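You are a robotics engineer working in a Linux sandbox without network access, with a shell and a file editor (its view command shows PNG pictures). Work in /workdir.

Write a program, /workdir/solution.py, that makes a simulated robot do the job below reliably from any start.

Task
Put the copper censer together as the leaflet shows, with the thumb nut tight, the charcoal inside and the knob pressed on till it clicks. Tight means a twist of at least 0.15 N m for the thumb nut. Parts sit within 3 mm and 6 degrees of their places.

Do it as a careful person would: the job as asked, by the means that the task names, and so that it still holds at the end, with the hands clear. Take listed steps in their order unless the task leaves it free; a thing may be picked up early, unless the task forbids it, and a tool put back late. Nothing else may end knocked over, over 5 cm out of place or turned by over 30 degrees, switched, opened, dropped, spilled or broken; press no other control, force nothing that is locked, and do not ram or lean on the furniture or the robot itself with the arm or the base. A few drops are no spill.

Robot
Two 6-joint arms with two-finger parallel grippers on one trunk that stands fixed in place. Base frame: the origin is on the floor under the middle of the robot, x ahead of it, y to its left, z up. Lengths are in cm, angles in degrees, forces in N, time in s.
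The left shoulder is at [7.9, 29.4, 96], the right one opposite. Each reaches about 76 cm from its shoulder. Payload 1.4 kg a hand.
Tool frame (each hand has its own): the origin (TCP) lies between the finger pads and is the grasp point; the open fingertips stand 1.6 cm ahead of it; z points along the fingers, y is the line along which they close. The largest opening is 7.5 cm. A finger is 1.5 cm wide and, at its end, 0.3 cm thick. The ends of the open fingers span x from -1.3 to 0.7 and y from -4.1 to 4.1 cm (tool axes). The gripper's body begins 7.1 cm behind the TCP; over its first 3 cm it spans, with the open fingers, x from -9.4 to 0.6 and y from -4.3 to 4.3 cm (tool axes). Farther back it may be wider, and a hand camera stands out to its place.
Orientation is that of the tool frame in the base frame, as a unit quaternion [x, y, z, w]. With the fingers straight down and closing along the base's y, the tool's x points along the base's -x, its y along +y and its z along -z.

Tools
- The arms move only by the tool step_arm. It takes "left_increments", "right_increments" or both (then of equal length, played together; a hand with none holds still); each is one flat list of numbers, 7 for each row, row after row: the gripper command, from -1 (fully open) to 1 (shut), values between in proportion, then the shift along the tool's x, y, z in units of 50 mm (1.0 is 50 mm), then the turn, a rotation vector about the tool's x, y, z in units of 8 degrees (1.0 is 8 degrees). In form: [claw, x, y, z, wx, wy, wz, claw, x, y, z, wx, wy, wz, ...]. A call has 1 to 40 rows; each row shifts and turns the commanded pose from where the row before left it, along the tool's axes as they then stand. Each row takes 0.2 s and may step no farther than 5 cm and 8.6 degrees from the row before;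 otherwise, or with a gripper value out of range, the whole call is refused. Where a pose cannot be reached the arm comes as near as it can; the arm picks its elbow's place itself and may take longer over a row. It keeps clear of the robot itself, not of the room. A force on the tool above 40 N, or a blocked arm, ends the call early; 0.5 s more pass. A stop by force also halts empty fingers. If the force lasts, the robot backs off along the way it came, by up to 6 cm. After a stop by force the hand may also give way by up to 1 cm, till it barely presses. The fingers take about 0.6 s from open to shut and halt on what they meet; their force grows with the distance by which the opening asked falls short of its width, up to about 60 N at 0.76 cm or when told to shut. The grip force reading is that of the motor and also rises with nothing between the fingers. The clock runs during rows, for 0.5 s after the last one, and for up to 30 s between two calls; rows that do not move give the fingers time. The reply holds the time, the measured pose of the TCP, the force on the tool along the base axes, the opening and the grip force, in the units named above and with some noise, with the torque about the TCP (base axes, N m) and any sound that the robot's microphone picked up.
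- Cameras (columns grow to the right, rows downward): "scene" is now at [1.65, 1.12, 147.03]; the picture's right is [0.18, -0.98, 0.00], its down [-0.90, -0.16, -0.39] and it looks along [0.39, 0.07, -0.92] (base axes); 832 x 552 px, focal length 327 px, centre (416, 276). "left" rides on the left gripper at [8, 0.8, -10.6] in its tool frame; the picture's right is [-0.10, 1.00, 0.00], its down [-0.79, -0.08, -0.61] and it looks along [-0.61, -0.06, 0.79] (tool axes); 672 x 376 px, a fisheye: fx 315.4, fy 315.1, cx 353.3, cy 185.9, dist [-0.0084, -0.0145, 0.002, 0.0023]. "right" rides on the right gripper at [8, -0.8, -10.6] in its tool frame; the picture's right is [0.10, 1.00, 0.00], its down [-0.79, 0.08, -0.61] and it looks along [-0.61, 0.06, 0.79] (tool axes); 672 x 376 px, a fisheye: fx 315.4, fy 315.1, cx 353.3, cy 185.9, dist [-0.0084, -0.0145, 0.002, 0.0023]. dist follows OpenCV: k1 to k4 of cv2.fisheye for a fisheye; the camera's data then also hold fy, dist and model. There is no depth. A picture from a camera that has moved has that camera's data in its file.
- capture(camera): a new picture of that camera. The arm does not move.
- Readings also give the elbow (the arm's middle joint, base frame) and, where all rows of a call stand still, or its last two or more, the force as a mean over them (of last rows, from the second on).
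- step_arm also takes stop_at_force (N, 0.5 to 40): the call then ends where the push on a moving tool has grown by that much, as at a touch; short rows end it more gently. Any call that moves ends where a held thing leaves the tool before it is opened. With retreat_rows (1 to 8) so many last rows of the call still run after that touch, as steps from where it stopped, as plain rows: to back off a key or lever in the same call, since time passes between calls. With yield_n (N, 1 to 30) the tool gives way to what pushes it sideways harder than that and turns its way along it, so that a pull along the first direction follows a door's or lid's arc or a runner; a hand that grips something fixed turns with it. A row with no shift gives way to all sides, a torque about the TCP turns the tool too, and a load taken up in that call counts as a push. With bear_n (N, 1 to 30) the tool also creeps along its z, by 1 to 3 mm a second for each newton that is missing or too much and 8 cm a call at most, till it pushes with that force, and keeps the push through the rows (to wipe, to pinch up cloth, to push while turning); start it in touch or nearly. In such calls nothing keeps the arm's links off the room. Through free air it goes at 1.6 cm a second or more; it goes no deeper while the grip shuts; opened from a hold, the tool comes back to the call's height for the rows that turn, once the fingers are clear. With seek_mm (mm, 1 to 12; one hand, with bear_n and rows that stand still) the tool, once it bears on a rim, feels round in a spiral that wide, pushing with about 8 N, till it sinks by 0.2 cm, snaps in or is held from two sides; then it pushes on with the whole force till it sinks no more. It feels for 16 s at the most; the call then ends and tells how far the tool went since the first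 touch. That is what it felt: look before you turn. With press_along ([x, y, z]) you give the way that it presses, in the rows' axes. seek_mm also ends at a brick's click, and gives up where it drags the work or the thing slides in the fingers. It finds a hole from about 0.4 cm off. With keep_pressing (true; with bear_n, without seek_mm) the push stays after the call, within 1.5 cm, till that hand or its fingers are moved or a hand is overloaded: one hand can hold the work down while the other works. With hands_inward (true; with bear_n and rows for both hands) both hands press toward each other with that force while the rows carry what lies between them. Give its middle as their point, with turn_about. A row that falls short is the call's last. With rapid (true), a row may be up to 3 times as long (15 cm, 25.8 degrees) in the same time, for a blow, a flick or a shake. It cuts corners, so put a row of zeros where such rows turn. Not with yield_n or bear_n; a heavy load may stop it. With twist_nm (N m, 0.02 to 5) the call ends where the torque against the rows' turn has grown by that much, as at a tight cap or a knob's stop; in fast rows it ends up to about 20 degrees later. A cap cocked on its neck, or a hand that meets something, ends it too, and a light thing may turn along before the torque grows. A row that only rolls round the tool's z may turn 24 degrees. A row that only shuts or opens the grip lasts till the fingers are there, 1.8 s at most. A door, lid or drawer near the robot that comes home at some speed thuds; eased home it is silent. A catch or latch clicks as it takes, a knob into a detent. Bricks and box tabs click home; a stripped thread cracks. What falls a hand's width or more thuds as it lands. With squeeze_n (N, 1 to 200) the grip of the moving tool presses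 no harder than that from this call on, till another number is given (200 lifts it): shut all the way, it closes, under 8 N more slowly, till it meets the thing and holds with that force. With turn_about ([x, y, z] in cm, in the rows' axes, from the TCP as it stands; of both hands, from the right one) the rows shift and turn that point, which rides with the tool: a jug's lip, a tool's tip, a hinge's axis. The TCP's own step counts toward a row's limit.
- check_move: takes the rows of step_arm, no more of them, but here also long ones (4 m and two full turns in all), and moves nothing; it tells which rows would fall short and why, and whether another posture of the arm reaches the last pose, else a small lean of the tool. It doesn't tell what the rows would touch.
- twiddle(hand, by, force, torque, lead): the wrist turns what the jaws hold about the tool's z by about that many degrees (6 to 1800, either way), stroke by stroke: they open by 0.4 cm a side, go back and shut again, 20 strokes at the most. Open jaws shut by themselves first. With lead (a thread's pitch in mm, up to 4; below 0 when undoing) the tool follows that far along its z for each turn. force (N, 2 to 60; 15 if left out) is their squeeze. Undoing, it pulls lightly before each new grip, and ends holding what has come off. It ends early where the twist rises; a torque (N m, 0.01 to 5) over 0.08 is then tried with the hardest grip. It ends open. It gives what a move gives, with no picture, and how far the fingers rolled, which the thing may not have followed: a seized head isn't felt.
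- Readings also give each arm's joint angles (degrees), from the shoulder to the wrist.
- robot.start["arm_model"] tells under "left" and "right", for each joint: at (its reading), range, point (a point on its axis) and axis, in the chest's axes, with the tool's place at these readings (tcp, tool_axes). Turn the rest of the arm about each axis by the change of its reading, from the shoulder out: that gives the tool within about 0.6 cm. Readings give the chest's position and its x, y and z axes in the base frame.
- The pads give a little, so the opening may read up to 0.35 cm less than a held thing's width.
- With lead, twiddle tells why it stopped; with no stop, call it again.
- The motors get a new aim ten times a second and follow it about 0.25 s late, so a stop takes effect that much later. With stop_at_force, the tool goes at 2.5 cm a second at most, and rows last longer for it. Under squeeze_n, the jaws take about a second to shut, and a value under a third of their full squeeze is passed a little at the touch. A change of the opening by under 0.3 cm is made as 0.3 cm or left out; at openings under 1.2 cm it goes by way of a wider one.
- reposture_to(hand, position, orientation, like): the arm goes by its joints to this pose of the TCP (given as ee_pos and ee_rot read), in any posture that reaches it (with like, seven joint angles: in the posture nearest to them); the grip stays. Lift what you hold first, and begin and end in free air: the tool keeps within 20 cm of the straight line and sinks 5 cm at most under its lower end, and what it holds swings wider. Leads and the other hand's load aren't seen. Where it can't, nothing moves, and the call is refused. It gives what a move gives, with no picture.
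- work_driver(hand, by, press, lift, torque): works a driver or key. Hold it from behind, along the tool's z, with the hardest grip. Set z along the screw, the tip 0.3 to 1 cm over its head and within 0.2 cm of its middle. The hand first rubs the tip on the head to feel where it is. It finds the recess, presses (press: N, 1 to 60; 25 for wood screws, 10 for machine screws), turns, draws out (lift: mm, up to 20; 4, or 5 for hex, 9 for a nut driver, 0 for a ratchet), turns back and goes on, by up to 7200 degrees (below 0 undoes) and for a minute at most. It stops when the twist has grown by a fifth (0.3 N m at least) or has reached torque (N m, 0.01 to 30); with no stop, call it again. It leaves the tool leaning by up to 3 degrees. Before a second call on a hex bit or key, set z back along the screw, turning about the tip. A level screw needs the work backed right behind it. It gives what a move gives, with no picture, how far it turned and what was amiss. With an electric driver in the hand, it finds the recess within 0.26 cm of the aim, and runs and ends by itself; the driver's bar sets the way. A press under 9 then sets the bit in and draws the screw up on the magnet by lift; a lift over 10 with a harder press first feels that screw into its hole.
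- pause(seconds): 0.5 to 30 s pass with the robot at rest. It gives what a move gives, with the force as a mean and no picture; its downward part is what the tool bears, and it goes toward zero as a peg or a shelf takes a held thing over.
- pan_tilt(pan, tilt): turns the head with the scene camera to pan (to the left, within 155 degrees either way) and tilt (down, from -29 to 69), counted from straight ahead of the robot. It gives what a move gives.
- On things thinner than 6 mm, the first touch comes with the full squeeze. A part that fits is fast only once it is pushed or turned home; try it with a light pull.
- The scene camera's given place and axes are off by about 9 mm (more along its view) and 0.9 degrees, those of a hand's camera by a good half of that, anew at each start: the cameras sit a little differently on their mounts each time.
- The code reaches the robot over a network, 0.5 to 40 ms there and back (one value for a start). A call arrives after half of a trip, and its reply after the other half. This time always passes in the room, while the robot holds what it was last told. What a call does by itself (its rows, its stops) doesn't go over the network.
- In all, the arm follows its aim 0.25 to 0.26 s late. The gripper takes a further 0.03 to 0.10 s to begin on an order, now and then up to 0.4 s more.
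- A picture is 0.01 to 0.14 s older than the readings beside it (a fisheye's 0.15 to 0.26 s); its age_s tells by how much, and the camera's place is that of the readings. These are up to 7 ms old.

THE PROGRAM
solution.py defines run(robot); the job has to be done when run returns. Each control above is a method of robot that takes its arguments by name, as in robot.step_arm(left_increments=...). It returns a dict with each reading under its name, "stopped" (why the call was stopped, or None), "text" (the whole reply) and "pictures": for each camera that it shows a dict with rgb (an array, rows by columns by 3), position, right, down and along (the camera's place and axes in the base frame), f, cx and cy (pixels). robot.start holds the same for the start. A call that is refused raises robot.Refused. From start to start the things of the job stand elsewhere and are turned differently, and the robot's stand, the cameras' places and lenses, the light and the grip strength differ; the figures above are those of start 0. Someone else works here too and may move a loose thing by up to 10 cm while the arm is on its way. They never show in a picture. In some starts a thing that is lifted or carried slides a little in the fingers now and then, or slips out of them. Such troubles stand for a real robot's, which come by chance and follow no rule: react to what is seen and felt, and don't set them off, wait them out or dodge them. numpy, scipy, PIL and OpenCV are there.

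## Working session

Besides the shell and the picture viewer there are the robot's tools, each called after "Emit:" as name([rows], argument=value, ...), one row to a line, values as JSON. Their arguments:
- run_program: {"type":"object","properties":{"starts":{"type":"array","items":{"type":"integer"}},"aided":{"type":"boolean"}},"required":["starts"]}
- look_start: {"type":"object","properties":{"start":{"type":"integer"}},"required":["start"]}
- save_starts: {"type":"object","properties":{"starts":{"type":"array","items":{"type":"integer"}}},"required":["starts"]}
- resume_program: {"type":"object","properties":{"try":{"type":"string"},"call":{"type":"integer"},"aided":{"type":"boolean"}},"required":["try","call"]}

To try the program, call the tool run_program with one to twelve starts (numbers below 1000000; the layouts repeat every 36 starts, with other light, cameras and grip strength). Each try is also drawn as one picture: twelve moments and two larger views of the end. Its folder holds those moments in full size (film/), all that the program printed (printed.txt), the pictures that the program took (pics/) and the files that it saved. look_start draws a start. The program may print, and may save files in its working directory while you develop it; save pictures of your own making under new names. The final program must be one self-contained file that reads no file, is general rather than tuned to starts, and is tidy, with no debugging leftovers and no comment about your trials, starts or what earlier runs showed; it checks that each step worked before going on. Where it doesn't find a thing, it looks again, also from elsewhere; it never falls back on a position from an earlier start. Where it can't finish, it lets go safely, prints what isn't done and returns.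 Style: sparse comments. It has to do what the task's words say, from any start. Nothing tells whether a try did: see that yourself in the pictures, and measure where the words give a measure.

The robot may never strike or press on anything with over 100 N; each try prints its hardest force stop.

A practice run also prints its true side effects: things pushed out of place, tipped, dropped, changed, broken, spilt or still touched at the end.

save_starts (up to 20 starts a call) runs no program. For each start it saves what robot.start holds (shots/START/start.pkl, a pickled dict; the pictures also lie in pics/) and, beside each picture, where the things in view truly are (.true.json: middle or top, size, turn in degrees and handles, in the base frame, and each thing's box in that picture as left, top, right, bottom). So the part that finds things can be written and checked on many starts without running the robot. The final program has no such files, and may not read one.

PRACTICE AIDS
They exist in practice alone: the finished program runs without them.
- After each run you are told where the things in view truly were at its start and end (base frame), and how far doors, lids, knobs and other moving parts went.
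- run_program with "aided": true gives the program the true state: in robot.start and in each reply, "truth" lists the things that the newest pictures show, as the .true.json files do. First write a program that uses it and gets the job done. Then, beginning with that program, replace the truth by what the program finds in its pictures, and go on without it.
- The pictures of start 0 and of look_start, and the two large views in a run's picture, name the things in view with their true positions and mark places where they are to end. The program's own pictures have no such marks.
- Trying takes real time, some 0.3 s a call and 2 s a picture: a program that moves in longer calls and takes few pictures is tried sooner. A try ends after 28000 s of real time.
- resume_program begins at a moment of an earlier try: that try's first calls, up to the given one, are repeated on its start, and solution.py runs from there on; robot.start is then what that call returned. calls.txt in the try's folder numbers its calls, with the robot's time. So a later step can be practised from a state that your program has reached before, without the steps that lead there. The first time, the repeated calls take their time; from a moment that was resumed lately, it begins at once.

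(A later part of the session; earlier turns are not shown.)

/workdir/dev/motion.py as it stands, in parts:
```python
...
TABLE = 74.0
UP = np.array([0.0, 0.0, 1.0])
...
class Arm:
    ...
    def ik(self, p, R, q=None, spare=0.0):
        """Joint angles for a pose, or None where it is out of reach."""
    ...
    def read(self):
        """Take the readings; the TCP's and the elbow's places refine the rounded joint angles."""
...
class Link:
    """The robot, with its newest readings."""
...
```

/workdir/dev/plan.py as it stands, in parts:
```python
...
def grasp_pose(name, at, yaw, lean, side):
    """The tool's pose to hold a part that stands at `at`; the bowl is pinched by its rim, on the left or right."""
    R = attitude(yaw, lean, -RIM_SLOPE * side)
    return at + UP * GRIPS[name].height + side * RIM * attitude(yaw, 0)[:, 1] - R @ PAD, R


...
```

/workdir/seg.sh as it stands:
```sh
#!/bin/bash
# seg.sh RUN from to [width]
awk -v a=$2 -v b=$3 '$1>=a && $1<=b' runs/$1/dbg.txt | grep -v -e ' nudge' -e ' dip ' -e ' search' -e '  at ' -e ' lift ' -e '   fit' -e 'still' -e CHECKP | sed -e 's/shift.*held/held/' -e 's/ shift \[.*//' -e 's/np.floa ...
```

View /workdir/pics/m1.png

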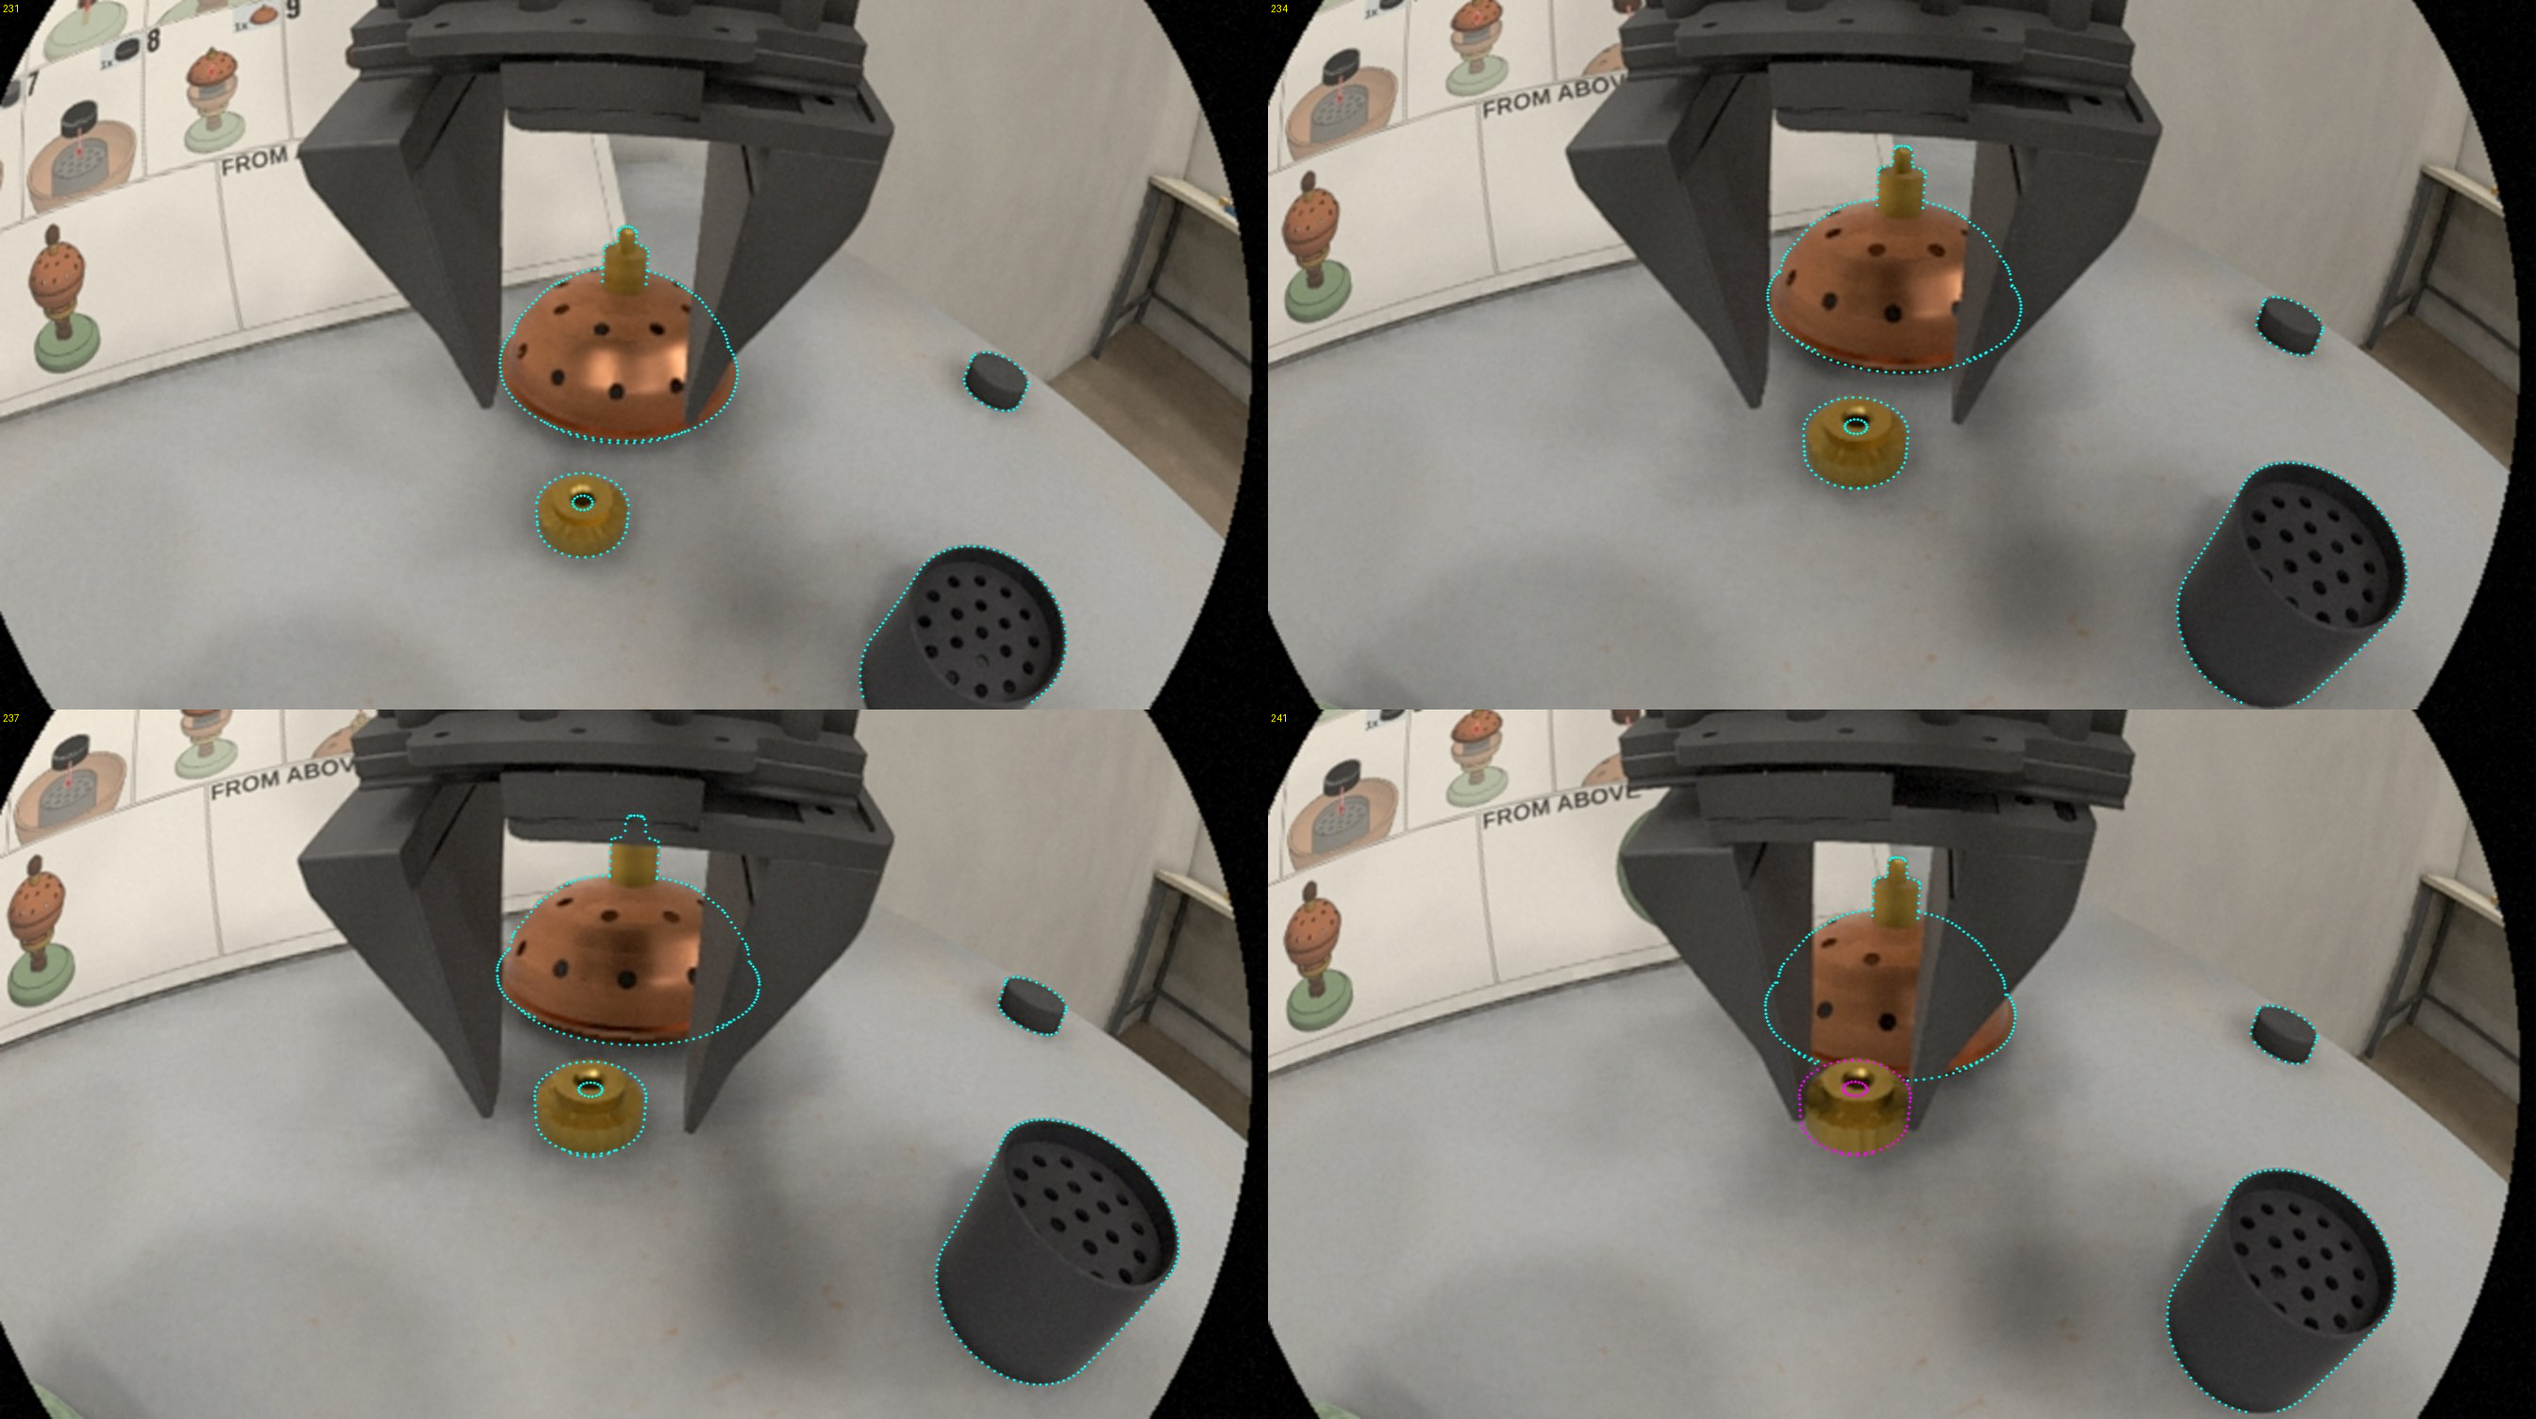

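```bash
cd /workdir; python3 - <<'E'
exec(open('dev/lib.py').read())
log=pickle.load(open('runs/033_start168/log.pkl','rb'))
print(np.array(log[433]['args']['right_increments']).reshape(-1,7))
for i in (429,430,431,433,434,441,442,443,444,445,446,447):
    l=log[i]; a=l['arms']['right']; print(l['n'],l['control'],a['q'],a['aim'],a['sag'],a['p'], l['reply'].get('t'))
print(log[433]['reply']['text'][:900])
E
./seg.sh 033_start168 441 460 250; grep -h 'force on the tool\|blocked' runs/03[123]*/dbg.txt | grep '!' | cut -c1-120
```

```text
[[-0.44  0.06  0.1  -0.13  0.11  0.01 -0.1 ]
 [-0.44 -0.14  0.05 -0.11  0.   -0.24 -0.12]
 [-0.44  0.64  0.05  0.49  0.03  0.32 -0.06]
 [-0.44  0.53  0.03  0.4   0.02  0.3  -0.04]
 [-0.44  0.    0.    0.    0.    0.    0.  ]]
430 capture [36.12 44.51 62.8  60.83 92.78  2.3 ] [36.   42.17 61.48 61.9  92.77  2.36] [-0.15 -0.55 -0.12  0.24 -0.04  0.06] [43.34 -2.57 88.88] None
431 step_arm [-4.12 71.78 35.89 36.43 92.1   3.68] [36.   42.17 61.48 61.9  92.77  2.36] [-0.15 -0.55 -0.12  0.24 -0.04  0.06] [ 68.14 -34.19  80.52] 817.1
432 pause [-4.12 71.79 35.89 36.42 92.09  3.62] [-4.64 72.71 36.19 35.33 91.52  3.52] [-0.15 -1.23  1.3  -0.02 -0.04  0.06] [ 68.14 -34.19  80.51] 818.2
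434 step_arm [-3.13 71.5  48.31 27.61 93.    3.23] [-4.64 72.71 36.19 35.33 91.52  3.52] [-0.15 -1.23  1.3  -0.02 -0.04  0.06] [ 66.04 -33.69  75.7 ] 820.0
435 step_arm [-3.13 71.49 48.31 27.62 93.    3.29] [-3.13 71.5  48.31 27.61 93.    3.23] [-0.15 -1.23  1.3  -0.02 -0.04  0.06] [ 66.05 -33.68  75.71] 821.2
442 step_arm [-3.26 69.58 42.53 32.15 91.7   2.59] [-53.97  -8.53 109.7   68.49  92.96   5.04] [-0.2  -0.1  -0.15  0.22 -0.04  0.02] [ 67.71 -33.59  80.38] 839.2
443 pause [-3.25 69.58 42.52 32.03 91.7   2.6 ] [-3.01 71.33 41.95 30.96 91.98  2.01] [-0.11 -0.51  0.67 -0.09 -0.04  0.02] [ 67.76 -33.58  80.41] 840.2
444 pause [-3.28 69.58 42.52 32.03 91.7   2.58] [-3.01 71.33 41.95 30.96 91.98  2.01] [-0.11 -0.51  0.67 -0.09 -0.04  0.02] [ 67.76 -33.62  80.41] 841.3
445 capture [-3.28 69.58 42.52 32.03 91.7   2.58] [-3.01 71.33 41.95 30.96 91.98  2.01] [-0.11 -0.51  0.67 -0.09 -0.04  0.02] [ 67.76 -33.62  80.41] None
446 step_arm [-3.03 70.77 48.43 26.05 92.71  3.2 ] [-3.01 71.33 41.95 30.96 91.98  2.01] [-0.11 -0.51  0.67 -0.09 -0.04  0.02] [ 66.91 -33.63  76.67] 842.7
447 pause [-3.02 70.76 48.5  25.92 92.78  3.24] [-2.57 72.63 49.58 25.19 93.63  3.95] [ 0.01 -0.54  0.14  0.    0.1  -0.04] [ 66.93 -33.64  76.66] 843.8
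448 capture [-3.02 70.76 48.5  25.92 92.78  3.24] [-2.57 72.63 49.58 25.19 93.63  3.95] [ 0.01 -0.54  0.14  0.    0.1  -0.04] [ 66.93 -33.64  76.66] None
t: 820.0
left_ee_pos: [19.55, 49.22, 101.4]
left_ee_rot: [-0.464, 0.872, 0.044, 0.149]
left_wrist_force: [0.1, -0.6, 0.0]
left_ft_torque: [0.04, 0.0, 0.01]
left_gripper_width: 3.75
left_gripper_force: 0.2
left_joint angles: [-57.4, -14.1, 0.0, 108.7, 67.9, 86.1, -0.8]
left_elbow: [3.61, 26.3, 121.59]
right_ee_pos: [66.39, -33.9, 74.78]
right_ee_rot: [0.061, 0.958, -0.025, 0.28]
right_wrist_force: [-6.1, 0.3, 1.2]
right_ft_torque: [0.08, -0.08, 0.06]
right_gripper_width: 5.43
right_gripper_force: 0.0
right_joint angles: [-3.1, 71.5, 0.0, 48.3, 27.6, 93.0, 3.2]
right_elbow: [33.01, -31.51, 104.38]
right joints allow a turn about the tool's z of: [110.0, -120.0]
chest position: [-0.0, 0.01, 95.99]
chest axes: [[1.0, 0.0, 0.0001], [0.0, 1.0, 0.0], [-0.0001, 0.0, 1.0]]
head pan, tilt: [0.0, 56.9]
stops so far: 1, the hardest at 40 N
stopped in row 5 (right hand): the force on the tool passed 
441 PICK disc (39, 0, (-3.456680131263748), (-4.647144127909083), array([ 52.03, -33.73,  74.  ])) right
441 travel right [ 67.52 -33.71  80.36] z 80.35714596145696 margin 3.0 32
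445 LOOK right p [ 67.8  -33.71  80.44]
448 LOOK right p [ 67.09 -33.75  76.65]
451 LOOK right p [ 67.49 -33.73  76.42]
451    miss [-0.01 -0.1   0.34]
457    miss [ 0.2  -0.03  0.36]
458    width 3.15 moved [ 0.31 -0.04  0.74]
487   ! step_arm stopped in row 9 (left hand): the force on the tool passed its limit at 40 N (the readings are from aft
434   ! step_arm stopped in row 5 (right hand): the force on the tool passed its limit at 40 N (the readings are from af
```

```bash
cd /workdir; cp -r dev dev_ctx7; cat dev/plantest.py; python3 - <<'E'
exec(open('dev/lib.py').read())
class R: pass
r=R(); r.start=pickle.load(open('shots/0/start.pkl','rb'))
L=Link(r)
for arm in L.arms[1:]:
  for lean in (-39,-30,0,46):
    print('lean',lean)
    for rr in (26,30,34,38,42,46,50):
        at=np.r_[arm.base+[rr,0],TABLE]; row=''
        for tw in range(-120,121,15):
            p,Rm=grasp_pose('nut',at,tw,lean,0)
            q=arm.ik(p,Rm,spare=2)
            row+= ' #' if q is not None and arm.ik(p+UP*4,Rm,q,spare=1) is not None else ' .'
        print(rr,row)
E
```

```text
exec(open('/workdir/dev/lib.py').read())
for _f in ('hands','task'): exec(compile(open(f'/workdir/dev/{_f}.py').read(), _f+'.py', 'exec'))
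import time
from multiprocessing import Pool
class FakeRobot:
    def __init__(s,st): s.start=pickle.load(open(f'/workdir/shots/{st}/start.pkl','rb'))
class Sim(Builder):
    def pick(self,p,r):
        f=lambda y,at: f"/{y-r.arm.heading(at):.0f}" if abs(y-r.arm.heading(at))>1 else ''
        self.out.append(f"{p.name}:{r.arm.name[0]}{r.lean}{f(r.yaw,p.at)}"+('' if r.end[2]>TABLE+1 else '>')+('!'*(self.leeway//5)))
        p.at=r.end+np.r_[self.rng.normal(0,.2,2),0]*(r.end[2]<TABLE+1)*self.noisy
    def put_down(self,*a): pass
def setup(st,seed=0):
    B=Sim(FakeRobot(st)); T=truth_of(st); B.rng=rng=np.random.default_rng(seed*100+st); B.out=[]; B.noisy=k=seed>0
    g=np.r_[rng.normal(0,.7,2),0]*k
    B.parts={n:Part(n,T[n]+g+np.r_[rng.normal(0,.2,2),0]*k) for n in T}
    for a in B.arms: a.twist=np.radians(rng.normal(0,2,3))*k; a.shift=rng.normal(0,.4,3)*k
    fr=min(p.at[0]-p.shape.radius for p in B.parts.values()); lf=None
    for c in ['scene','left','right']:
        for x in json.load(open(f'/workdir/shots/{st}/pics/000_{c}.true.json'))['things']:
            if x['name']=='leaflet': lf=x['centre']
    leaf=(lf[0]-10.6,lf[1]-24,lf[1]+24) if lf else (max(max(p.at[0]+p.shape.radius for p in B.parts.values())+3,fr+28),-25,25)
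    B.bounds=(fr-1,(min(p.at[1]-p.shape.radius for p in B.parts.values()),max(p.at[1]+p.shape.radius for p in B.parts.values())),leaf)
    return B,fr,lf
def one(job):
    st,seed=job; t=time.time(); B,fr,lf=setup(st,seed); rng=B.rng
    try:
        B.place_foot(); site=B.seat('foot'); B.out.insert(0,f"{site[:2].round()} d{min(np.linalg.norm(site[:2]-a.base) for a in B.arms):.0f}")
        moved=rng.choice(list(SEATS)[1:]) if seed>1 else None
        for n in list(SEATS)[1:]:
            p=B.parts[n]
            if n==moved:
                for _ in range(100):
                    at=p.at+np.r_[unit(rng.normal(0,1,2))*rng.uniform(4,10),0]
                    if at[0]>fr+p.shape.radius and at[0]+p.shape.radius+2<B.bounds[2][0] and min(np.linalg.norm(at[:2]-a.base) for a in B.arms)<63 and all(np.linalg.norm((o.at-at)[:2])>o.shape.radius+p.shape.radius+1.5 for o in B.others(p)): p.at=at; B.out.append(f'(moved to {at[:2].round()})'); break
            B.fetch(n); p.fitted=True; p.at=B.seat(n)
            if n=='nut' and seed:
                d=np.r_[rng.normal(0,1,2),0]
                for q in B.groups()[0]: q.at=q.at+d
    except Trouble as e: B.out.append('FAIL '+str(e))
    return f"{st}.{seed} "+' '.join(B.out)+f' {time.time()-t:.0f}s'
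if __name__=='__main__':
    seeds=[int(a) for a in sys.argv[1].split(',')]
    for r in Pool(2).imap(one,[(st,s) for s in seeds for st in [int(a) for a in sys.argv[2:]] or range(36)]): print(r,flush=True)
lean -39
26  # # # # # # # # # # # # # # # # #
30  # # # # # # # . . . # # # # # # #
34  # # # # # . . . . . . . # # # # #
38  # # # # . . . . . . . . . # # # #
42  # # # # . . . . . . . . . # # # #
46  # # # . . . . . . . . . . . # # #
50  # # . . . . . . . . . . . . . # #
lean -30
26  # # # # # # # # # # # # # # # # #
30  # # # # # # # # # # # # # # # # #
34  # # # # # # # . . . # # # # # # #
38  # # # # # . . . . . . . # # # # #
42  # # # # . . . . . . . . . # # # #
46  # # # . . . . . . . . . . . # # #
50  # # # . . . . . . . . . . . # # #
lean 0
26  # # # # # # # # # # # # # # # # #
30  # # # # # # # # # # # # # # # # #
34  # # # # # # # # # # # # # # # # #
38  # # # # # # # # # # # # # # # # #
42  . # # # # # # # # # # # # # # # .
46  . # # # # # # # # # # # # # # # .
50  . # # # # . . . . . . . # # # # .
lean 46
26  . . . # # # # . . . # # # # . . .
30  . . . # # # # # # # # # # # . . .
34  . . # # # # # # # # # # # # # . .
38  . . # # # # # # # # # # # # # . .
42  . . # # # # # # # # # # # # # . .
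46  . . # # # # # # # # # # # # # . .
50  . . # # # # # # # # # # # # # . .
```

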